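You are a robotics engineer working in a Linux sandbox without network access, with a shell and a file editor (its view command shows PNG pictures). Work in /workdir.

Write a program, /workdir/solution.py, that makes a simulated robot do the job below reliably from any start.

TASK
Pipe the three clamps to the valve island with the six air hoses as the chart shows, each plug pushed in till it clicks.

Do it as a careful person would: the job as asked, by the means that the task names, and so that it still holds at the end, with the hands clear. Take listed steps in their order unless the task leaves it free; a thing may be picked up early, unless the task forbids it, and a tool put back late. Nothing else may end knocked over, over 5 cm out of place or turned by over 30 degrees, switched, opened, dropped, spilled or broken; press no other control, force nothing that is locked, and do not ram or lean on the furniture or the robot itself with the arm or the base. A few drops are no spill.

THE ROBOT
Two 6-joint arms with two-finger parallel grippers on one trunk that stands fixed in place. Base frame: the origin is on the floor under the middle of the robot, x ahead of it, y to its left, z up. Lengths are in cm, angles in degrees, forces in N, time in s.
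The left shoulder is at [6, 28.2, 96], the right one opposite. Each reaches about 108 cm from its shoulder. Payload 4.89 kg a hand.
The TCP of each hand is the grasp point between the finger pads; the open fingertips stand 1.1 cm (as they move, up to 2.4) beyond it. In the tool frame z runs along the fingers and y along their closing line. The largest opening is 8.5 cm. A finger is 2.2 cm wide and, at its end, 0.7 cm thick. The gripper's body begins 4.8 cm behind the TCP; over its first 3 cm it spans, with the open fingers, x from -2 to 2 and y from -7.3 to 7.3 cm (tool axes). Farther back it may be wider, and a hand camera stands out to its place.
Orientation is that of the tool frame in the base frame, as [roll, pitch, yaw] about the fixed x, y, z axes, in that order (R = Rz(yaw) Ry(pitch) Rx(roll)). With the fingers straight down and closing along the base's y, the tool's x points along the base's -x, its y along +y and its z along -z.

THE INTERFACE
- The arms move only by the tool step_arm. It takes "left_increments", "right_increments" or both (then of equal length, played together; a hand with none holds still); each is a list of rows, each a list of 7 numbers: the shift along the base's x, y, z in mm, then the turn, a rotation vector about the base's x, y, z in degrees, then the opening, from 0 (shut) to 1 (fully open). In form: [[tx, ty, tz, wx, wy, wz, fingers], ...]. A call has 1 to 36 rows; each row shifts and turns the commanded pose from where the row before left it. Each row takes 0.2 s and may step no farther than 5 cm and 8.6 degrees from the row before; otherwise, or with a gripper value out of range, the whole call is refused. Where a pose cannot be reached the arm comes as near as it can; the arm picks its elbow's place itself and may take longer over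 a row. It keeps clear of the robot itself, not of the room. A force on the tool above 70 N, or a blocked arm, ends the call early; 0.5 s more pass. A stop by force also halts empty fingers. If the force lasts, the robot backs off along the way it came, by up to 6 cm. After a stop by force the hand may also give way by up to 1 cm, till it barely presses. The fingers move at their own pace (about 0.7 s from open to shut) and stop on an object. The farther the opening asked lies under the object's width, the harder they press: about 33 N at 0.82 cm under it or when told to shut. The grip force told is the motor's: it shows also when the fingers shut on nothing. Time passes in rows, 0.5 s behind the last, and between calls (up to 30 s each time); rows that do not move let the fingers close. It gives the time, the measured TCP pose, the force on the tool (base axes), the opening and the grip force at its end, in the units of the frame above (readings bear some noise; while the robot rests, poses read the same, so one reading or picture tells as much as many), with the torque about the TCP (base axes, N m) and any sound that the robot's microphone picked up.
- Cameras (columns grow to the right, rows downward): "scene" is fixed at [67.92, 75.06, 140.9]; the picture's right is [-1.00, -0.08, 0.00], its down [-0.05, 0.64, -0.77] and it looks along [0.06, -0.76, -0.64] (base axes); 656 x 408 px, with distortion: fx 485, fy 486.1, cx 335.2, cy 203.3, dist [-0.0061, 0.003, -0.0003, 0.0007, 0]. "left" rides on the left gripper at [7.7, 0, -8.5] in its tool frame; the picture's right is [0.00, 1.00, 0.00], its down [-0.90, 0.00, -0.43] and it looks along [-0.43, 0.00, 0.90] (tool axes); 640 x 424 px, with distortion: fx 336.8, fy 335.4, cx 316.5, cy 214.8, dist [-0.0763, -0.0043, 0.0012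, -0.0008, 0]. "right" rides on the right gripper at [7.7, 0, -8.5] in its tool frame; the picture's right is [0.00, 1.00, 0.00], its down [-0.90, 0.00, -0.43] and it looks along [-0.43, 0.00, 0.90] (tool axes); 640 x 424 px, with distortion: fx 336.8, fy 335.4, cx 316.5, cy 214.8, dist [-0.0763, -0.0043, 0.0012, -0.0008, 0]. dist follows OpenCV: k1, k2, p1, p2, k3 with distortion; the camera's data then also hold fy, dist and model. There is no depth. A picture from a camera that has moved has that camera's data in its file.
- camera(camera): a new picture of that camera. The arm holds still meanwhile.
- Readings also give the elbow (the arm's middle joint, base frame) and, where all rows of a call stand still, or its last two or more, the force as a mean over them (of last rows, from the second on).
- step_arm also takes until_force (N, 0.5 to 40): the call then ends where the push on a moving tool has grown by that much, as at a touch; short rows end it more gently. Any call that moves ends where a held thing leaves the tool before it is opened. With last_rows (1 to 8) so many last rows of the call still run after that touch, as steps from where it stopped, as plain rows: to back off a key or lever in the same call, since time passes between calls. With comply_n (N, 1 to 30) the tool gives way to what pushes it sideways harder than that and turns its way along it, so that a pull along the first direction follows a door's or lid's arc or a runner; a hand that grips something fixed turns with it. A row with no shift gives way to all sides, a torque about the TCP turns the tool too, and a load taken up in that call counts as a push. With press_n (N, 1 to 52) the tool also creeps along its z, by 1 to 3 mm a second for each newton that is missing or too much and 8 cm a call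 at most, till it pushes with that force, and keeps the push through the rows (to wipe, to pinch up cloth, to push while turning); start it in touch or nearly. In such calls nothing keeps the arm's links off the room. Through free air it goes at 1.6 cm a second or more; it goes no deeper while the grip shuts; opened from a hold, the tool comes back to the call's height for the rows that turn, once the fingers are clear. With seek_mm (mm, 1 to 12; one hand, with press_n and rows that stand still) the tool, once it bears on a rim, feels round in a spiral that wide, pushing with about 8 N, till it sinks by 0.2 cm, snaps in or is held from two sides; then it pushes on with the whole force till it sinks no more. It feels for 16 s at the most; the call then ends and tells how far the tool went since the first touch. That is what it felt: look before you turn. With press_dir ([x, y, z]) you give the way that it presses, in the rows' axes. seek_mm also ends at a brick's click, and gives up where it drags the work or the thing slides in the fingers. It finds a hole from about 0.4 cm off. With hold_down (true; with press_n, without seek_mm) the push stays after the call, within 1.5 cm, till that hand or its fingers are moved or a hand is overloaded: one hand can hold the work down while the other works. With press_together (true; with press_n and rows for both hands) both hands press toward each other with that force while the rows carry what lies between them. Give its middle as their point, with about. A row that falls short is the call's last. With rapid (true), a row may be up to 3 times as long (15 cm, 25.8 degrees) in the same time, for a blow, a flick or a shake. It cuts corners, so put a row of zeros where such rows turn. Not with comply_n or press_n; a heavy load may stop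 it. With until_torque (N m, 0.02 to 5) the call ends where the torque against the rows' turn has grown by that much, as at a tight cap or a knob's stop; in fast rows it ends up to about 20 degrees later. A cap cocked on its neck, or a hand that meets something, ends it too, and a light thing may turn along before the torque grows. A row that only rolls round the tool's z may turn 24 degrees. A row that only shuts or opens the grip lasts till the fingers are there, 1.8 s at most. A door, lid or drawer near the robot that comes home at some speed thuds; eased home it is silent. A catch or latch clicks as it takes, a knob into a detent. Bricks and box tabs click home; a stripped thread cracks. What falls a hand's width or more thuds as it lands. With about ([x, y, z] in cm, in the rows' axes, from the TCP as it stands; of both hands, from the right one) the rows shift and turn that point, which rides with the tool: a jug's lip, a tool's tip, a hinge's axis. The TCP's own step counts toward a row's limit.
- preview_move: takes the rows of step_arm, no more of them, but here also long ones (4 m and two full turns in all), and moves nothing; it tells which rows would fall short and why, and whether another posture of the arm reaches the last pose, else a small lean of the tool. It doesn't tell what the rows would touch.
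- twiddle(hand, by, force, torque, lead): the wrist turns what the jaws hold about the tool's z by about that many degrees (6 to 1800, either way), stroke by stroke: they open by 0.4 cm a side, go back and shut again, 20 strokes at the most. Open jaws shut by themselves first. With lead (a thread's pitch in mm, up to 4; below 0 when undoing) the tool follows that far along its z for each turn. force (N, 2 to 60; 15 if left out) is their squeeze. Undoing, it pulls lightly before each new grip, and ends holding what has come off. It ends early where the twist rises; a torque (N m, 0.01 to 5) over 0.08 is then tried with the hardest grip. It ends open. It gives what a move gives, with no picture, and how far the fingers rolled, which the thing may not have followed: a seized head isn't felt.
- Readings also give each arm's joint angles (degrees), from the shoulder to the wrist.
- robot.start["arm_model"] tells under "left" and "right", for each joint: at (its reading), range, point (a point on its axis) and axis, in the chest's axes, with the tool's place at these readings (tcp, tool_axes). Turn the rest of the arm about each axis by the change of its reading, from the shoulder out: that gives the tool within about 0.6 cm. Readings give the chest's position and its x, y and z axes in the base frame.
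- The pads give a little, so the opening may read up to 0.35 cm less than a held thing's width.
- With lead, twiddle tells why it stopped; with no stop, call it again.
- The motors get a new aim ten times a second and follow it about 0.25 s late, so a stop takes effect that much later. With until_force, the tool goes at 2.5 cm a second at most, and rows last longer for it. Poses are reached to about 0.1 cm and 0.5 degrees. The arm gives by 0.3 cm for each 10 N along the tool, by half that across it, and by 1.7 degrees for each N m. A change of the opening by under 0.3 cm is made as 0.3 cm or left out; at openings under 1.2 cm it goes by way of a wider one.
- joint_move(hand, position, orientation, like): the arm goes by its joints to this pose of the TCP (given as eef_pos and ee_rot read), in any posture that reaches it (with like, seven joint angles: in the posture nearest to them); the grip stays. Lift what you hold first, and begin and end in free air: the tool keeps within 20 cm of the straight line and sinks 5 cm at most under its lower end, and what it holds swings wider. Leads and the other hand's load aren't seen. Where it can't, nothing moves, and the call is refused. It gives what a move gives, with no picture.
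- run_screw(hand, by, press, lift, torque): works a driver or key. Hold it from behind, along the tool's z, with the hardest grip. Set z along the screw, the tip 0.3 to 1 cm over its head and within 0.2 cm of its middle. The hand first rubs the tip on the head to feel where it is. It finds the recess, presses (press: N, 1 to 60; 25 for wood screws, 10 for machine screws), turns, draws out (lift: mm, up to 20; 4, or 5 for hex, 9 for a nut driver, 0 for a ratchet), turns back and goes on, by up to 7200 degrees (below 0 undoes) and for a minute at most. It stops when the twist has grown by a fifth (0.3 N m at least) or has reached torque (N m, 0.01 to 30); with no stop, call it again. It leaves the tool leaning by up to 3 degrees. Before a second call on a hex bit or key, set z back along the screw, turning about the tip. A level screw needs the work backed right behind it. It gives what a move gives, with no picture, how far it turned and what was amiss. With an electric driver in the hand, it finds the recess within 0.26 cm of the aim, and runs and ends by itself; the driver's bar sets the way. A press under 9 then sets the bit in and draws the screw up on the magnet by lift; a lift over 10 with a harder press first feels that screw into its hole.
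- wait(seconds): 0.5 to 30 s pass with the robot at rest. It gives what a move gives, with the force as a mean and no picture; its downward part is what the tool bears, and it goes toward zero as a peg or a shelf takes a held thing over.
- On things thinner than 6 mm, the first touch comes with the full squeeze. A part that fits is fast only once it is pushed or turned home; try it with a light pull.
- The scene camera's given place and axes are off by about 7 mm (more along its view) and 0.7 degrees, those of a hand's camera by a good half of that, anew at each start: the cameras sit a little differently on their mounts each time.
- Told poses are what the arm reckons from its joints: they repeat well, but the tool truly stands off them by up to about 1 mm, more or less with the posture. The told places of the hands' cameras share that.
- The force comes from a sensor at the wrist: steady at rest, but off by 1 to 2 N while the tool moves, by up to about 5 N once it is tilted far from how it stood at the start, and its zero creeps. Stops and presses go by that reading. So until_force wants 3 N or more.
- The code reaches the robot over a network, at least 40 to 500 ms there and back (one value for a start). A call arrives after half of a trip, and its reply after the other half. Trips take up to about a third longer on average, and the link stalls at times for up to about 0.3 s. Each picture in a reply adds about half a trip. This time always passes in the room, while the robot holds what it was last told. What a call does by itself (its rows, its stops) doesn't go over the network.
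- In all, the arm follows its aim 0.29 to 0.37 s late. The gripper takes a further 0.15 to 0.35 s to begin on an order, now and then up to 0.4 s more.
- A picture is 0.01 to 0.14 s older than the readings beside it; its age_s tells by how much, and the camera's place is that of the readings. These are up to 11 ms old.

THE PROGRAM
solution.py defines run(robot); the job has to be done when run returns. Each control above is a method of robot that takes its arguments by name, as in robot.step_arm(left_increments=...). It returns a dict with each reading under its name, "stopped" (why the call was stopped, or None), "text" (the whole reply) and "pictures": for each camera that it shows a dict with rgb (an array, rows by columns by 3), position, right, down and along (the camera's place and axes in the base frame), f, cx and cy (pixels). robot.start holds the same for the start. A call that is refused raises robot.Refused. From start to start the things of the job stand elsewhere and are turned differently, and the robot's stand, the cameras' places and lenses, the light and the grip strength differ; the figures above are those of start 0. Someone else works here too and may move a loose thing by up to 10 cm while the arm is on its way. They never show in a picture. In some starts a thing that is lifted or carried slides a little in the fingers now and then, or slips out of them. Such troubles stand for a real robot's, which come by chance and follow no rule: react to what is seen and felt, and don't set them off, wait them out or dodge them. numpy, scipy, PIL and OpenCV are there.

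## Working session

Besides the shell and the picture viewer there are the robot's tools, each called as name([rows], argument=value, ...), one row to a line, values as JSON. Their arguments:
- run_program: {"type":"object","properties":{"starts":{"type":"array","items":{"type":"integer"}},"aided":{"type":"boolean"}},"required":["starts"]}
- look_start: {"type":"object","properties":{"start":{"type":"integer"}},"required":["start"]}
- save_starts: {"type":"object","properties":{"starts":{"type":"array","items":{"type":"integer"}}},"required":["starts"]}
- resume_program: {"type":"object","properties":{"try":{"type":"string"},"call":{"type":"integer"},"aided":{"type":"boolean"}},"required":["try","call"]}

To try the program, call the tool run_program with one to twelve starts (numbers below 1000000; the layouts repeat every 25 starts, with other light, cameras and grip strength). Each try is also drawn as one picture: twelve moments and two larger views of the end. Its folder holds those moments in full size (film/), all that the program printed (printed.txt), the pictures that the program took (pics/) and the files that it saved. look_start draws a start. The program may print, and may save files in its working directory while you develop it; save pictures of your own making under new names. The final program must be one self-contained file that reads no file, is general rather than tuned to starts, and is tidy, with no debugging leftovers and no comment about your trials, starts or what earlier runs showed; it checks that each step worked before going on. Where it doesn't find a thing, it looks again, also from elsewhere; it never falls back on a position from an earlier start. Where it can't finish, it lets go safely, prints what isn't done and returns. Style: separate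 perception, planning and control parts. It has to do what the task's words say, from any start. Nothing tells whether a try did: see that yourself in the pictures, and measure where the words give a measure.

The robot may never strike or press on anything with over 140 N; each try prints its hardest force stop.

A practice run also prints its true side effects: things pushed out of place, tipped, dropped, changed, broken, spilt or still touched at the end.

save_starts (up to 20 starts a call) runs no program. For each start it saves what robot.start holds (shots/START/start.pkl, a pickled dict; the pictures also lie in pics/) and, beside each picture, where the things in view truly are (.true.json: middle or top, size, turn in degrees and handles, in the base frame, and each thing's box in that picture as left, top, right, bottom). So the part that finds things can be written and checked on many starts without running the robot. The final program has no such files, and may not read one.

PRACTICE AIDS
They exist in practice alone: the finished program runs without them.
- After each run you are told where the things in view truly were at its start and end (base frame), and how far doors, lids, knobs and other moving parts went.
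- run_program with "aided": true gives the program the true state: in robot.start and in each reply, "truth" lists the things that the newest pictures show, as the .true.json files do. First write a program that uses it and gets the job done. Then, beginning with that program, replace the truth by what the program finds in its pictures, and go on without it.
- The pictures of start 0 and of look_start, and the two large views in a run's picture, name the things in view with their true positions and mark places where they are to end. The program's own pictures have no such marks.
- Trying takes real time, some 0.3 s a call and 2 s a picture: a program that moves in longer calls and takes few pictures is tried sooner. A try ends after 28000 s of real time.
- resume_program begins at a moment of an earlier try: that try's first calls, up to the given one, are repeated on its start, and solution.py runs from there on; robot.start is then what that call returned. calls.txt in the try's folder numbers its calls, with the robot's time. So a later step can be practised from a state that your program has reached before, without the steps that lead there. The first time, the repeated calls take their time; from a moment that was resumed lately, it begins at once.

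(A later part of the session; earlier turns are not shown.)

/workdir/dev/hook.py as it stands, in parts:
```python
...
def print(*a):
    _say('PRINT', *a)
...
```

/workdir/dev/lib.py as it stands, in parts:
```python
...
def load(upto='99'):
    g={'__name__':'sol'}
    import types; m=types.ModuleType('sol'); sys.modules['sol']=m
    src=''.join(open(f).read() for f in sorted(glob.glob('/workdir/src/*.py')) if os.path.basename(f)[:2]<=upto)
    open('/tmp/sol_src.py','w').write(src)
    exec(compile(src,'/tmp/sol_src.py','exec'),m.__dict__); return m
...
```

```bash
cd /workdir && python3 - <<'E'
import pickle
st,L=pickle.load(open('runs/010_start0/log.pkl','rb'))
for i in (41,86,97,140,217):
    print(i,L[i-1][1]); print(L[i-1][2]['text'][:900]); print()
E
sed -n '/#76/,/#103/p' runs/010_start0/log.txt | cut -c1-220
```

```text
41 {'left_increments': [[0.0, 0.0, 0.0, 0.0, 0.0, 0.0, 0.0], [0.0, 0.0, 0.0, 0.0, 0.0, 0.0, 0.0], [0.0, 0.0, 0.0, 0.0, 0.0, 0.0, 0.0]], 'press_n': 24.0, 'seek_mm': 4, 'press_dir': [0.999997217802898, -0.002358895178592015, 0.0]}
time: 54.4
left_eef_pos: [86.46, 3.97, 79.96]
left_ee_rot: [179.3, 10.2, -179.9]
left_force: [-1.9, 0.6, -0.5]
left_mean force: [-10.03, 1.55, 0.25]
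left_wrist_torque: [-0.13, -0.14, -0.05]
left_opening: 1.48
left_finger_force: 32.5
left_joint angles: [17.7, 62.2, 0.0, 48.2, 120.0, 93.8, 17.5]
left_elbow: [41.6, 29.91, 115.8]
right_eef_pos: [52.01, -41.95, 107.93]
right_ee_rot: [180.0, -0.1, -179.9]
right_force: [0.3, 0.2, 0.0]
right_mean force: [-0.09, 0.25, -0.21]
right_wrist_torque: [-0.02, 0.03, 0.01]
right_opening: 8.53
right_finger_force: 0.0
right_joint angles: [-16.9, -6.3, 0.0, 105.2, 98.8, 90.0, -17.0]
right_elbow: [1.68, -40.0, 138.21]
left joints allow a turn about the tool's z of: [190.0, -150.0]
the left tool went since the first touch: [1.3, -0.04, 0.08]
chest position: [0.04, 0.01, 96.01]
chest axes: [[1.0, 0.0, 0.0], [0.0, 1.0, 0.0], [0.0, 0.0, 1.0]]
heard: snap
stopped 

86 {'left_increments': [[0.0, 0.0, 0.0, 0.0, 0.0, 0.0, 0.0], [0.0, 0.0, 0.0, 0.0, 0.0, 0.0, 0.0], [0.0, 0.0, 0.0, 0.0, 0.0, 0.0, 0.0]], 'press_n': 24.0, 'seek_mm': 4, 'press_dir': [0.999997217802898, -0.002358895178592015, 0.0]}
time: 147.6
left_eef_pos: [86.02, 15.98, 80.07]
left_ee_rot: [179.0, 10.8, 179.3]
left_force: [-3.5, 1.0, -0.6]
left_mean force: [-10.12, 2.11, 0.63]
left_wrist_torque: [-0.1, -0.2, 0.02]
left_opening: 1.48
left_finger_force: 32.7
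left_joint angles: [9.6, 54.4, 0.0, 64.2, 129.1, 92.7, 8.8]
left_elbow: [40.0, 35.49, 120.7]
right_eef_pos: [51.84, -42.21, 107.83]
right_ee_rot: [180.0, -0.2, -179.8]
right_force: [0.5, 0.3, -0.5]
right_mean force: [0.64, 0.28, -0.41]
right_wrist_torque: [-0.06, 0.08, 0.0]
right_opening: 8.53
right_finger_force: 0.0
right_joint angles: [-17.3, -6.5, 0.0, 105.5, 98.9, 90.0, -17.5]
right_elbow: [1.61, -39.91, 138.2]
left joints allow a turn about the tool's z of: [180.0, -160.0]
the left tool went since the first touch: [0.88, -0.02, 0.14]
chest position: [0.03, 0.01, 96.01]
chest axes: [[1.0, 0.0, 0.0], [0.0, 1.0, 0.0], [0.0, 0.0, 1.0]]
stopped in row 3 (left h

97 {'left_increments': [[0.0, 0.0, 0.0, 0.0, 0.0, 0.0, 0.0], [0.0, 0.0, 0.0, 0.0, 0.0, 0.0, 0.0], [0.0, 0.0, 0.0, 0.0, 0.0, 0.0, 0.0]], 'press_n': 28.0, 'seek_mm': 4, 'press_dir': [0.999997217802898, -0.002358895178592015, 0.0]}
time: 182.3
left_eef_pos: [86.29, 16.08, 80.15]
left_ee_rot: [-177.7, 5.9, 179.9]
left_force: [-2.8, -0.1, 2.7]
left_mean force: [-10.58, -0.24, 0.34]
left_wrist_torque: [-0.04, -0.11, 0.0]
left_opening: 1.48
left_finger_force: 32.4
left_joint angles: [8.3, 55.9, 0.0, 59.3, 121.4, 88.6, 8.2]
left_elbow: [40.71, 36.19, 119.8]
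right_eef_pos: [51.98, -42.01, 107.94]
right_ee_rot: [179.9, 0.1, 179.8]
right_force: [0.3, 0.1, -0.5]
right_mean force: [0.23, 0.58, -0.71]
right_wrist_torque: [-0.01, 0.04, 0.0]
right_opening: 8.53
right_finger_force: 0.0
right_joint angles: [-17.0, -6.4, 0.0, 105.4, 99.0, 89.8, -16.8]
right_elbow: [1.7, -39.91, 138.2]
left joints allow a turn about the tool's z of: [180.0, -160.0]
the left tool went since the first touch: [0.49, 0.06, 0.21]
chest position: [0.02, 0.01, 96.01]
chest axes: [[1.0, 0.0, 0.0002], [0.0, 1.0, 0.0], [-0.0002, 0.0, 1.0]]
stopped in row 3 (

140 {'right_increments': [[0.0, 0.0, 0.0, 0.0, 0.0, 0.0, 0.0], [0.0, 0.0, 0.0, 0.0, 0.0, 0.0, 0.0], [0.0, 0.0, 0.0, 0.0, 0.0, 0.0, 0.0]], 'press_n': 24.0, 'seek_mm': 4, 'press_dir': [0.999997217802898, -0.002358895178592015, 0.0]}
time: 270.8
left_eef_pos: [51.93, 41.94, 107.89]
left_ee_rot: [-179.9, -0.2, 179.7]
left_force: [-0.1, -0.1, 0.0]
left_mean force: [-0.15, -0.16, 0.17]
left_wrist_torque: [0.04, -0.02, 0.01]
left_opening: 8.53
left_finger_force: 0.0
left_joint angles: [-16.9, -6.4, 0.0, 105.3, 98.8, 89.9, -17.2]
left_elbow: [1.71, 40.0, 138.21]
right_eef_pos: [85.59, -22.43, 79.97]
right_ee_rot: [179.9, 14.2, 179.6]
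right_force: [-0.5, 0.3, -0.7]
right_mean force: [-10.39, 0.59, 0.25]
right_wrist_torque: [-0.03, -0.02, 0.02]
right_opening: 1.48
right_finger_force: 33.1
right_joint angles: [4.7, 50.6, 0.0, 73.5, 138.2, 91.1, 5.0]
right_elbow: [38.7, -38.6, 122.99]
right joints allow a turn about the tool's z of: [170.0, -180.0]
the right tool went since the first touch: [0.54, -0.03, 0.08]
chest position: [0.02, 0.01, 96.01]
chest axes: [[1.0, 0.0001, 0.0002], [-0.0001, 1.0, 0.0], [-0.0002, 0.0, 1.0]]
sto

217 {'left_increments': [[0.0, 0.0, 0.0, 0.0, 0.0, 0.0, 0.0], [0.0, 0.0, 0.0, 0.0, 0.0, 0.0, 0.0], [0.0, 0.0, 0.0, 0.0, 0.0, 0.0, 0.0]], 'press_n': 28.0, 'seek_mm': 4, 'press_dir': [0.999997217802898, -0.002358895178592015, 0.0]}
time: 485.5
left_eef_pos: [86.09, 15.84, 79.92]
left_ee_rot: [178.8, 11.4, -177.7]
left_force: [-5.0, -5.7, -7.6]
left_mean force: [-7.95, 0.06, -0.38]
left_wrist_torque: [-0.17, 0.22, -0.2]
left_opening: 1.48
left_finger_force: 32.6
left_joint angles: [10.0, 54.6, 0.0, 64.2, 129.7, 93.6, 12.1]
left_elbow: [40.01, 35.3, 120.6]
right_eef_pos: [51.93, -41.99, 107.84]
right_ee_rot: [179.9, -0.1, -180.0]
right_force: [0.2, 0.6, -0.3]
right_mean force: [0.62, 0.71, -0.21]
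right_wrist_torque: [-0.08, 0.02, -0.01]
right_opening: 8.53
right_finger_force: 0.1
right_joint angles: [-17.0, -6.4, 0.0, 105.5, 98.9, 89.9, -17.0]
right_elbow: [1.71, -39.91, 138.2]
left joints allow a turn about the tool's z of: [180.0, -160.0]
the left tool went since the first touch: [0.19, -0.2, 0.0]
chest position: [0.04, 0.0, 96.01]
chest axes: [[1.0, 0.0, -0.0001], [0.0, 1.0, 0.0001], [0.0001, -0.0001, 1.0]]

  #76 cam right
SURVEY 0b(-8,29,h-10,0.90) 1b(-7,-2,h29,0.92) 2b(-15,-27,h14,0.91) 3b(-7,34,h-10,0.90) 4b(-14,-32,h14,0.84) 6r(-9,6,h-23,0.83) 7r(-14,-22,h-16,0.93) 9r(-11,2,h-23,0.89) 10r(-13,-17,h-14,0.84) || 0-3 v12 m36 1-5 v12 m36 2
JOB 1 b(-7.1,-1.8,h29) 2 [88.57 16.07 77.9 ]
  #77 t128(5) lr n8     
  #78 cam left
  inspect b(81.58 -1.14 74.65 h29 p-0.0 s0.98)
NOTE c0.00
  take [80.8  -1.57 76.66]
NOTE l15 o2.7 z2.75
  #79 t131(3) l n8  [80.31 -2.1  78.97] [ 179.7   14.9 -151.3] F[-0.9, 0.9, -0.1] o2.67/0   
  #80 t134(3) l n9 {'until_force': 4} [80.75 -1.59 76.67] [ 179.7   14.9 -151.3] F[-0.6, 0.3, 0.2] o2.67/0   
  #81 t135(2) l n1  [80.75 -1.57 76.65] [-179.9   14.7 -151.2] F[-0.8, 0.6, 0.0] o1.48/32   
  #82 t139(12) l n17  [82.66 16.07 79.93] [-179.9   15.1 -179.9] F[-0.2, 0.6, 0.2] o1.48/33   
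  #83 cam left
NOTE held p1 s0.88 -0.04,0.19,-0.01
  ring [0.   0.01 0.05]
  #84 t141(4) l n3  [84.28 15.89 79.91] [-179.9   14.5  179.7] F[-0.6, 0.6, -0.3] o1.48/33   
  #85 t144(8) l n22 {'until_force': 4} [85.   15.99 79.92] [-179.9   14.5  179.7] F[-0.8, 1.3, -0.4] o1.48/33  stopped in row 12 (left hand): the force on the tool changed by as much as was asked; the commanded pose now 
  #86 t148(11) l n3 {'press_n': 24.0, 'seek_mm': 4} [86.02 15.98 80.07] [179.   10.8 179.3] F[-3.5, 1.0, -0.6] o1.48/33  stopped in row 3 (left hand): it sank and bears again, or is held from two sides; the commanded pos
  #87 t149(3) l n21 {'until_force': 5.0} [85.85 15.98 80.09] [179.   10.6 179.3] F[-4.2, 1.4, 0.6] o1.48/33  stopped in row 4 (left hand): the force on the tool changed by as much as was asked; the commanded pose now li 
NOTE fast=True
  #88 t151(2) l n1  [85.85 15.99 80.08] [179.   10.8 179.3] F[-0.7, 0.7, -0.1] o2.55/0   
  #89 t152(2) l n4  [85.94 16.   89.89] [179.   10.8 179.3] F[-0.3, 0.3, -0.2] o2.55/0   
  #90 t155(3) lr n10     
  #91 cam left
  #92 cam right
JOB seats
NOTE g0.55
NOTE g-0.07
NOTE g-0.08
NOTE g-0.10
JOB 1 PRESS 2
  #93 t159(3) lr n10     
  take [85.73 16.07 79.9 ]
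NOTE l15 o2.6 z6.00
  #94 t161(2) l n7  [85.08 16.04 82.15] [179.7  15.1 179.8] F[-0.2, 0.9, 0.3] o2.65/0   
  #95 t164(3) l n8 {'until_force': 4} [85.75 16.05 79.93] [-179.7   15.1  179.9] F[-0.4, 0.6, 0.0] o2.65/0   
  #96 t165(2) l n1  [85.74 16.05 79.93] [-179.7   15.1  180. ] F[-0.8, 0.6, 0.3] o1.48/32   
  #97 t182(38) l n3 {'press_n': 28.0, 'seek_mm': 4} [86.29 16.08 80.15] [-177.7    5.9  179.9] F[-2.8, -0.1, 2.7] o1.48/32  stopped in row 3 (left hand): it sank and bears again, or is held from two sides; the commanded 
  #98 t184(4) l n21 {'until_force': 5.0} [86.2  16.09 80.17] [-177.7    5.8  179.9] F[-2.8, 0.3, 1.2] o1.48/33  stopped in row 4 (left hand): the force on the tool changed by as much as was asked; the commanded pose now 
NOTE fast=True
  #99 t185(2) l n1  [86.29 16.1  80.08] [-177.7    5.8  179.9] F[-0.2, 0.4, -0.1] o2.55/0   
  #100 t186(2) l n4  [86.3  16.1  89.95] [-177.7    5.8  179.9] F[-0.1, 0.6, -0.4] o2.55/0   
  #101 t189(3) lr n7     
  #102 cam left
  #103 cam right
```

```bash
cd /workdir && head -5 runs/010_start0/calls.txt; sed -n 84,88p runs/010_start0/calls.txt | cut -c1-200; cat > solution.py <<'E'
import numpy as np
def run(robot):
    h='left'
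    def show(r,tag):
        print(tag,r[h+'_eef_pos'],r[h+'_ee_rot'],r[h+'_force'],r[h+'_wrist_torque'],r[h+'_opening'],r.get('heard'),(r.get('stopped') or '')[:30])
    show(robot.start,'s')
    for i in range(16):
        r=robot.step_arm(left_increments=[[1,0,0,0,0,0,0],[0,0,0,0,0,0,0]]); show(r,i)
        if r.get('heard') or r[h+'_force'][0]<-40: break
    robot.camera(camera='left')
E
```

```text
1 2.0 s step_arm
2 2.1 s camera
3 2.3 s camera
4 4.0 s step_arm
5 4.1 s camera
84 140.7 s step_arm
85 143.6 s step_arm
86 147.6 s step_arm
87 149.0 s step_arm
88 150.8 s step_arm
```

resume_program(try="010_start0", call=85)

```text
start 0: the program ran to its end; ended at 160 s after 16 calls; force stops 0; side effects: blue hose1 a is still touched; picture: runs/011_start0/film.png
truly, at the start (base frame, cm): blue air hose middle [69.4, 34.3, 74.3]; blue hose plug middle [82.0, 34.6, 74.7], turned -100.0 degrees; blue hose plug middle [81.1, 29.8, 74.7], turned -100.0 degrees; red air hose middle [71.5, 19.0, 74.3]; red hose plug middle [84.1, 17.6, 74.7], turned -107.0 degrees; red hose plug middle [82.6, 13.0, 74.7], turned -107.0 degrees; red air hose middle [67.9, 9.2, 74.3]; red hose plug middle [80.2, 6.5, 74.7], turned -113.0 degrees; red hose plug middle [78.2, 2.1, 74.7], turned -113.0 degrees; blue air hose middle [66.3, -5.0, 74.3]; blue hose plug middle [78.7, -3.5, 74.7], turned -94.0 degrees; blue hose plug middle [78.4, -8.3, 74.7], turned -94.0 degrees; red air hose middle [63.5, -16.1, 74.3]; red hose plug middle [76.1, -16.9, 74.7], turned -105.0 degrees; red hose plug middle [74.8, -21.5, 74.7], turned -105.0 degrees; blue air hose middle [62.8, -31.9, 74.3]
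truly, at the end (base frame, cm): blue air hose middle [69.4, 34.3, 74.3]; blue hose plug middle [82.0, 34.6, 74.7], turned -100.0 degrees; blue hose plug middle [81.1, 29.8, 74.7], turned -100.0 degrees; red air hose middle [76.2, 13.9, 76.2]; red hose plug middle [87.5, 23.4, 78.0], turned -90.0 degrees; red hose plug middle [87.5, 4.0, 78.0], turned -90.0 degrees; red air hose middle [67.9, 9.2, 74.3]; red hose plug middle [80.2, 6.5, 74.7], turned -113.0 degrees; red hose plug middle [78.2, 2.1, 74.8], turned -113.0 degrees; blue air hose middle [77.4, 2.3, 76.6]; blue hose plug middle [87.5, 16.0, 78.0], turned -90.0 degrees; red air hose middle [63.5, -16.1, 74.3]; red hose plug middle [76.1, -16.9, 74.8], turned -105.0 degrees; red hose plug middle [74.8, -21.5, 74.7], turned -105.0 degrees; blue air hose middle [62.8, -31.9, 74.3]; blue hose plug middle [74.2, -26.5, 74.7], turned -76.0 degrees
s [85.03, 15.98, 79.91] [-179.9, 14.5, 179.7] [-0.8, 1.3, -0.4] [-0.04, -0.1, 0.02] 1.48 None stopped in row 12 (left hand):
0 [85.03, 15.98, 79.92] [179.8, 14.4, 179.5] [-4.2, 3.9, 0.7] [0.01, -0.08, 0.11] 1.48 None 
1 [85.08, 16.01, 79.92] [179.8, 14.3, 179.5] [-6.2, 4.2, 0.8] [-0.03, -0.11, 0.11] 1.48 None 
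2 [85.13, 16.01, 79.92] [179.8, 14.3, 179.5] [-6.0, 3.9, 1.1] [-0.02, -0.05, 0.1] 1.48 None 
3 [85.28, 16.03, 79.93] [179.8, 14.3, 179.5] [-6.6, 3.9, 0.7] [-0.02, -0.07, 0.11] 1.48 None 
4 [85.3, 16.03, 79.93] [179.8, 14.3, 179.5] [-7.3, 4.2, 0.9] [-0.05, -0.07, 0.1] 1.48 None 
5 [85.53, 16.01, 79.91] [179.9, 14.4, 179.5] [-3.1, 3.6, -0.6] [-0.04, -0.06, 0.09] 1.48 None 
6 [85.61, 16.0, 79.92] [179.8, 14.4, 179.5] [-4.1, 4.1, -0.5] [-0.06, -0.08, 0.1] 1.48 None 
7 [85.66, 16.0, 79.93] [179.8, 14.3, 179.5] [-6.7, 4.0, 0.0] [-0.02, -0.03, 0.11] 1.48 None 
8 [85.67, 16.01, 79.92] [179.8, 14.2, 179.5] [-7.6, 4.2, 0.3] [-0.03, -0.04, 0.11] 1.48 None 
9 [85.75, 16.01, 79.93] [179.8, 14.1, 179.5] [-9.4, 4.1, 0.8] [-0.02, -0.05, 0.11] 1.48 None 
10 [85.8, 15.99, 79.93] [179.8, 14.0, 179.5] [-12.0, 4.5, 1.6] [-0.05, 0.03, 0.1] 1.48 None 
11 [85.82, 15.99, 79.93] [179.8, 13.9, 179.5] [-13.3, 4.5, 1.6] [-0.04, 0.01, 0.11] 1.48 None 
12 [85.9, 16.0, 79.95] [179.7, 13.8, 179.6] [-16.2, 6.2, 1.6] [0.05, 0.08, 0.18] 1.48 None 
13 [85.92, 16.01, 79.95] [179.8, 13.8, 179.5] [-17.5, 5.2, 1.6] [-0.02, 0.07, 0.12] 1.48 None 
14 [86.28, 16.0, 79.95] [179.7, 14.1, 179.5] [-9.8, 5.8, 0.8] [-0.01, -0.03, 0.14] 1.48 snap
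```

```bash
cd /workdir && cat > solution.py <<'E'
import numpy as np
def run(robot):
    h='left'
    def show(r,tag):
        print(tag,r['time'],r[h+'_eef_pos'],r[h+'_ee_rot'],r[h+'_force'],r[h+'_wrist_torque'],r[h+'_opening'],r.get('heard'),(r.get('stopped') or '')[:30])
    show(robot.start,'s')
    r=robot.step_arm(left_increments=[[1,0,0,0,0,0,0]]*6,until_force=12); show(r,'a')
    r=robot.step_arm(left_increments=[[1,0,0,0,0,0,0]]*11,until_force=24); show(r,'b')
    for i in range(8):
        r=robot.step_arm(left_increments=[[1.5,0,0,0,0,0,0],[0,0,0,0,0,0,0]]); show(r,i)
        if r[h+'_force'][0]<-50: break
E
```

```text
(no output)
```

resume_program(try="010_start0", call=85)

```text
start 0: the program ran to its end; ended at 157 s after 10 calls; force stops 0; side effects: blue hose1 a is still touched; picture: runs/012_start0/film.png
truly, at the start (base frame, cm): blue air hose middle [69.4, 34.3, 74.3]; blue hose plug middle [82.0, 34.6, 74.7], turned -100.0 degrees; blue hose plug middle [81.1, 29.8, 74.7], turned -100.0 degrees; red air hose middle [71.5, 19.0, 74.3]; red hose plug middle [84.1, 17.6, 74.7], turned -107.0 degrees; red hose plug middle [82.6, 13.0, 74.7], turned -107.0 degrees; red air hose middle [67.9, 9.2, 74.3]; red hose plug middle [80.2, 6.5, 74.7], turned -113.0 degrees; red hose plug middle [78.2, 2.1, 74.7], turned -113.0 degrees; blue air hose middle [66.3, -5.0, 74.3]; blue hose plug middle [78.7, -3.5, 74.7], turned -94.0 degrees; blue hose plug middle [78.4, -8.3, 74.7], turned -94.0 degrees; red air hose middle [63.5, -16.1, 74.3]; red hose plug middle [76.1, -16.9, 74.7], turned -105.0 degrees; red hose plug middle [74.8, -21.5, 74.7], turned -105.0 degrees; blue air hose middle [62.8, -31.9, 74.3]
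truly, at the end (base frame, cm): blue air hose middle [69.4, 34.3, 74.3]; blue hose plug middle [82.0, 34.6, 74.7], turned -100.0 degrees; blue hose plug middle [81.1, 29.8, 74.7], turned -100.0 degrees; red air hose middle [76.2, 13.9, 76.1]; red hose plug middle [87.5, 23.4, 78.0], turned -90.0 degrees; red hose plug middle [87.5, 4.0, 78.0], turned -90.0 degrees; red air hose middle [67.9, 9.2, 74.3]; red hose plug middle [80.2, 6.5, 74.7], turned -113.0 degrees; red hose plug middle [78.2, 2.1, 74.8], turned -113.0 degrees; blue air hose middle [77.5, 2.3, 76.5]; blue hose plug middle [87.6, 16.0, 78.0], turned -90.0 degrees; red air hose middle [63.5, -16.1, 74.3]; red hose plug middle [76.1, -16.9, 74.8], turned -105.0 degrees; red hose plug middle [74.8, -21.5, 74.7], turned -105.0 degrees; blue air hose middle [62.8, -31.9, 74.3]; blue hose plug middle [74.2, -26.5, 74.7], turned -76.0 degrees
s 143.6 [85.03, 15.98, 79.91] [-179.9, 14.5, 179.7] [-0.8, 1.3, -0.4] [-0.04, -0.1, 0.02] 1.48 None stopped in row 12 (left hand):
a 145.5 [85.53, 16.01, 79.91] [179.8, 14.4, 179.5] [-3.5, 3.7, -0.4] [-0.01, -0.04, 0.1] 1.48 None 
b 148.4 [86.32, 16.02, 79.95] [179.8, 14.0, 179.5] [-13.0, 4.5, 1.4] [-0.01, -0.01, 0.12] 1.48 snap 
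0 149.5 [86.32, 16.01, 79.95] [179.8, 13.9, 179.5] [-18.0, 4.9, 2.7] [0.0, 0.05, 0.16] 1.48 None 
1 150.6 [86.34, 15.99, 79.96] [179.6, 13.5, 179.5] [-24.1, 6.8, 4.1] [0.06, 0.13, 0.19] 1.48 None 
2 151.7 [86.36, 15.99, 79.95] [179.6, 13.3, 179.5] [-27.1, 7.3, 4.2] [0.09, 0.26, 0.21] 1.48 None 
3 152.8 [86.39, 15.98, 79.92] [179.6, 13.1, 179.5] [-30.6, 7.8, 4.1] [0.07, 0.34, 0.21] 1.48 None 
4 153.9 [86.52, 15.97, 79.88] [179.6, 12.8, 179.5] [-33.8, 8.0, 4.1] [0.06, 0.51, 0.21] 1.48 None 
5 155.0 [86.55, 15.98, 79.87] [179.6, 12.6, 179.5] [-35.0, 7.8, 3.6] [0.08, 0.5, 0.22] 1.48 None 
6 156.1 [86.65, 15.98, 79.83] [179.6, 12.5, 179.5] [-36.9, 7.9, 3.9] [0.08, 0.58, 0.2] 1.48 None 
7 157.2 [86.82, 15.96, 79.8] [179.6, 12.5, 179.5] [-37.0, 8.0, 3.5] [0.08, 0.6, 0.2] 1.48 None
```

```bash
cd /workdir && sed -n '/#253 /,/#266 /p' runs/010_start3/log.txt | cut -c1-260; python3 - <<'E'
import pickle
st,L=pickle.load(open('runs/010_start3/log.pkl','rb'))
for i in range(257,265):
    if L[i-1][0]!='camera': print(i,L[i-1][2]['stopped'], L[i-1][2]['right_wrist_torque'], list(L[i-1][1].values())[0][0])
E
python3 dev/pics.py 010_start3 252,253,255,265
```

```text
  #253 cam right
SURVEY 8r(-12,-18,h-56,0.92) || 7-8 v11 m99
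JOB 8 r(-11.8,-17.8,h-56) 11 [ 88.64 -31.58  78.  ]
  #254 t582(4) lr n8     
  #255 cam right
  inspect r(76.90 -22.42 74.69 h-55 p-0.0 s0.86)
NOTE c3.16
NOTE haul0.41
NOTE HAUL@(-15,-13)by(-6,-6)
  #256 t585(2) lr n2     
  take [ 73.8  -17.98  76.39]
NOTE r0 o1.5 z2.45
  #257 t587(3) r n8  [ 73.82 -18.01  78.83] [179.9   0.3 125.1] F[-0.7, 0.3, 0.6] o1.45/0   
  #258 t590(4) r n9 {'until_force': 4} [ 73.82 -18.    76.41] [179.7  -0.2 125.1] F[0.0, 0.1, 1.4] o1.45/0  stopped in row 9 (right hand): the force on the tool changed by as much as was asked; the commanded pose now l 
  #259 t592(3) r n1  [ 73.82 -18.    76.42] [179.7  -0.2 125.1] F[0.0, 0.1, 0.7] o0.39/36   
  #260 t595(13) r n20 {'until_force': 6} [ 70.88 -21.17  77.26] [179.9  -0.2 125.1] F[3.9, 0.2, 0.8] o0.37/36  stopped in row 14 (right hand): the force on the tool changed by as much as was asked; the commanded pose now  
  #261 t597(6) r n1  [ 70.76 -21.07  77.11] [179.8  -0.2 125.1] F[2.0, 0.6, 0.6] o1.52/0   
  #262 t599(6) r n6  [ 71.29 -21.18  89.49] [179.2   0.5 124.7] F[22.2, 1.9, -15.4] o1.52/0   
  #263 t600(4) lr n8   pop stopped in row 4 (right hand): the force on the tool passed its limit at 102 N (the readings are from after th 
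PRINT Looking again: stopped in row 4 (right hand): the force on the tool passed its limit at 102 N (the readings are from after the stop); the commanded pose is now the measured one
  #264 t603(5) lr n9     
  #265 cam left
  #266 cam right
257 None [-0.01, -0.11, 0.01] [0.01235174308244306, -0.10878850090556114, -16.673094058029676, 0.10381889837112797, -0.09005841619912985, -0.05083029369745012, 0.17647058823529413]
258 stopped in row 9 (right hand): the force on the tool changed by as much as was asked; the commanded pose now lies on the row's line, as far along as the tool got [0.03, 0.03, 0.01] [-0.018104974528070115, 0.03040383303148215, -2.9354757971210037, 0.020920394593901454, 0.028229498714214613, -0.01701133532428021, 0.17647058823529413]
259 None [0.0, -0.01, 0.01] [0.0, 0.0, 0.0, 0.0, 0.0, 0.0, 0.0]
260 stopped in row 14 (right hand): the force on the tool changed by as much as was asked; the commanded pose now lies on the row's line, as far along as the tool got [0.02, -0.07, 0.03] [0.0, 0.0, 3.500000000000014, 0.0, 0.0, 0.0, 0.0]
261 None [0.14, -0.03, -0.02] [0.0, 0.0, 0.0, 0.0, 0.0, 0.0, 0.17647058823529413]
262 None [-0.13, -0.52, -0.23] [0.0, 0.0, 21.479549871153527, 0.0, 0.0, 0.0, 0.17647058823529413]
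263 stopped in row 4 (right hand): the force on the tool passed its limit at 102 N (the readings are from after the stop); the commanded pose is now the measured one [0.25, 0.03, 0.03] [20.77351485764458, -36.80122459047754, 2.5225897282388843, -0.012489085345980824, -0.012510901956087717, -0.012489085345980824, 1.0]
264 None [0.09, -0.14, 0.01] [28.232007064069244, -26.65885424888182, -15.99141119700876, -0.05555532991226644, -0.04444416239046175, 0.00019392547244259512, 1.0]
```

View /workdir/v/a.png

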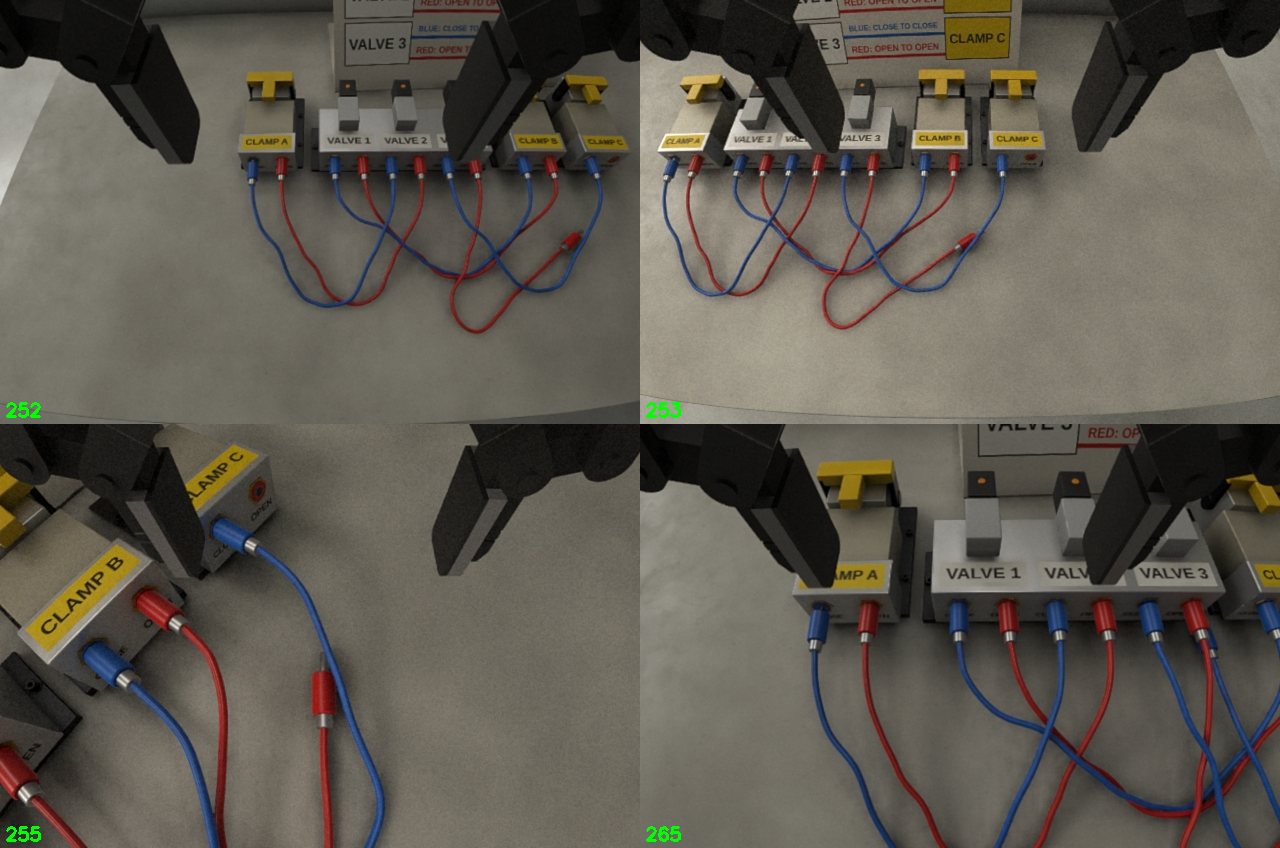

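```bash
cd /workdir && cat dev/replay.py dev/offline.py dev/lib.py dev/edit.py; python3 dev/pics.py 010_start5 195,196,198,208
```

```text
# offline replay of a run with that run's own program (or the current one)
import sys,types,pickle,glob,numpy as np,cv2,os
sys.path.insert(0,'/workdir/dev')
from pics import files
class End(BaseException): pass
class Fake:
    class Refused(Exception): pass
    def __init__(s,d,upto=None):
        s.start,s.L=pickle.load(open(d+'/log.pkl','rb')); s.F=files(d); s.i=0; s.upto=upto or len(s.L)
    def __getattr__(s,name):
        def call(**k):
            if s.i>=s.upto: raise End
            n,kk,r=s.L[s.i]; s.i+=1
            if n!=name: print('DIVERGED at',s.i); raise End
            r=dict(r)
            if n=='camera': r['pictures']={c:dict(p,rgb=cv2.imread(s.F[s.i])[...,::-1].copy()) for c,p in r['pictures'].items()}
            return r
        return call
def module(path,name='old'):
    m=types.ModuleType(name); sys.modules[name]=m
    exec(compile(open(path).read(),path,'exec'),m.__dict__); return m
def replay(run,setup=None,upto=None,path=None,live=False):
    d=glob.glob('/workdir/runs/'+run)[0]; m=module(path or d+'/solution.py'); f=Fake(d,upto)
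    m._LIVE=live; box={}
    init=m.Fitter.__init__
    def cap(self,r): init(self,r); box['f']=self
    m.Fitter.__init__=cap
    if setup: setup(m,f)
    try: m._run(m._Robot(f))
    except End: pass
    return m,box['f']
def raw(v):
    return (dict(rgb=v.rgb,position=v.told_position,right=v.told_axes[:,0],down=v.told_axes[:,1],along=v.told_axes[:,2],f=v.focal[0],fy=v.focal[1],cx=v.centre[0],cy=v.centre[1],dist=v.distortion),v.hand,v.mount.copy())
# views of a run by call number, with the run's calibration, for the current sources
import sys,re,pickle,glob,numpy as np,cv2
sys.path.insert(0,'/workdir/dev')
from lib import load
from pics import files
class Run:
    def __init__(s,S,name):
        s.S=S; s.d=glob.glob('/workdir/runs/'+name)[0]; s.start,s.L=pickle.load(open(s.d+'/log.pkl','rb')); s.F=files(s.d)
        s.text=open(s.d+'/log.txt').read().split('\n'); s.mounts={h:np.zeros(6) for h in S.HANDS}; s.V={}
        k=[i for i,l in enumerate(s.text) if l.startswith('ports')][0]
        s.nports=max(int(l.split()[0][1:]) for l in s.text[:k] if l.strip().startswith('#'))
        s.ports=S.locate_ports([s.view(n) for n in sorted(s.F) if n<=s.nports],s.mounts)
    def view(s,n):
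        if n not in s.V:
            _,k,r=s.L[n-1]; h=k['camera']
            s.V[n]=s.S.View(dict(r['pictures'][h],rgb=cv2.imread(s.F[n])[...,::-1].copy()),h,s.mounts[h])
        return s.V[n]
import glob,pickle,sys,time,json,os
import numpy as np,cv2
def load(upto='99'):
    g={'__name__':'sol'}
    import types; m=types.ModuleType('sol'); sys.modules['sol']=m
    src=''.join(open(f).read() for f in sorted(glob.glob('/workdir/src/*.py')) if os.path.basename(f)[:2]<=upto)
    open('/tmp/sol_src.py','w').write(src)
    exec(compile(src,'/tmp/sol_src.py','exec'),m.__dict__); return m
def survey(S,d):
    L=pickle.load(open(d+'/log.pkl','rb')); mounts={h:np.zeros(6) for h in S.HANDS}
    V=[S.View(r['pictures'][k['camera']],k['camera'],mounts[k['camera']]) for n,k,r in L if n=='camera' and k['camera']!='scene']
    T={}
    for n,k,r in L:
        for t in r.get('truth',[]):
            if 'plug' in t['name']: T[tuple(np.round(t['centre'][:2]))]=t
    return V,mounts,list(T.values())
np.set_printoptions(suppress=True,precision=2,linewidth=200)
def sub(p,a,b,n=1):
    p='/workdir/src/'+p; s=open(p).read(); assert s.count(a)==n,(p,a[:60],s.count(a)); open(p,'w').write(s.replace(a,b))
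def between(p,a,b,new):
    p='/workdir/src/'+p; s=open(p).read(); i=s.index(a); j=s.index(b,i) if b else len(s); open(p,'w').write(s[:i]+new+s[j:])
```

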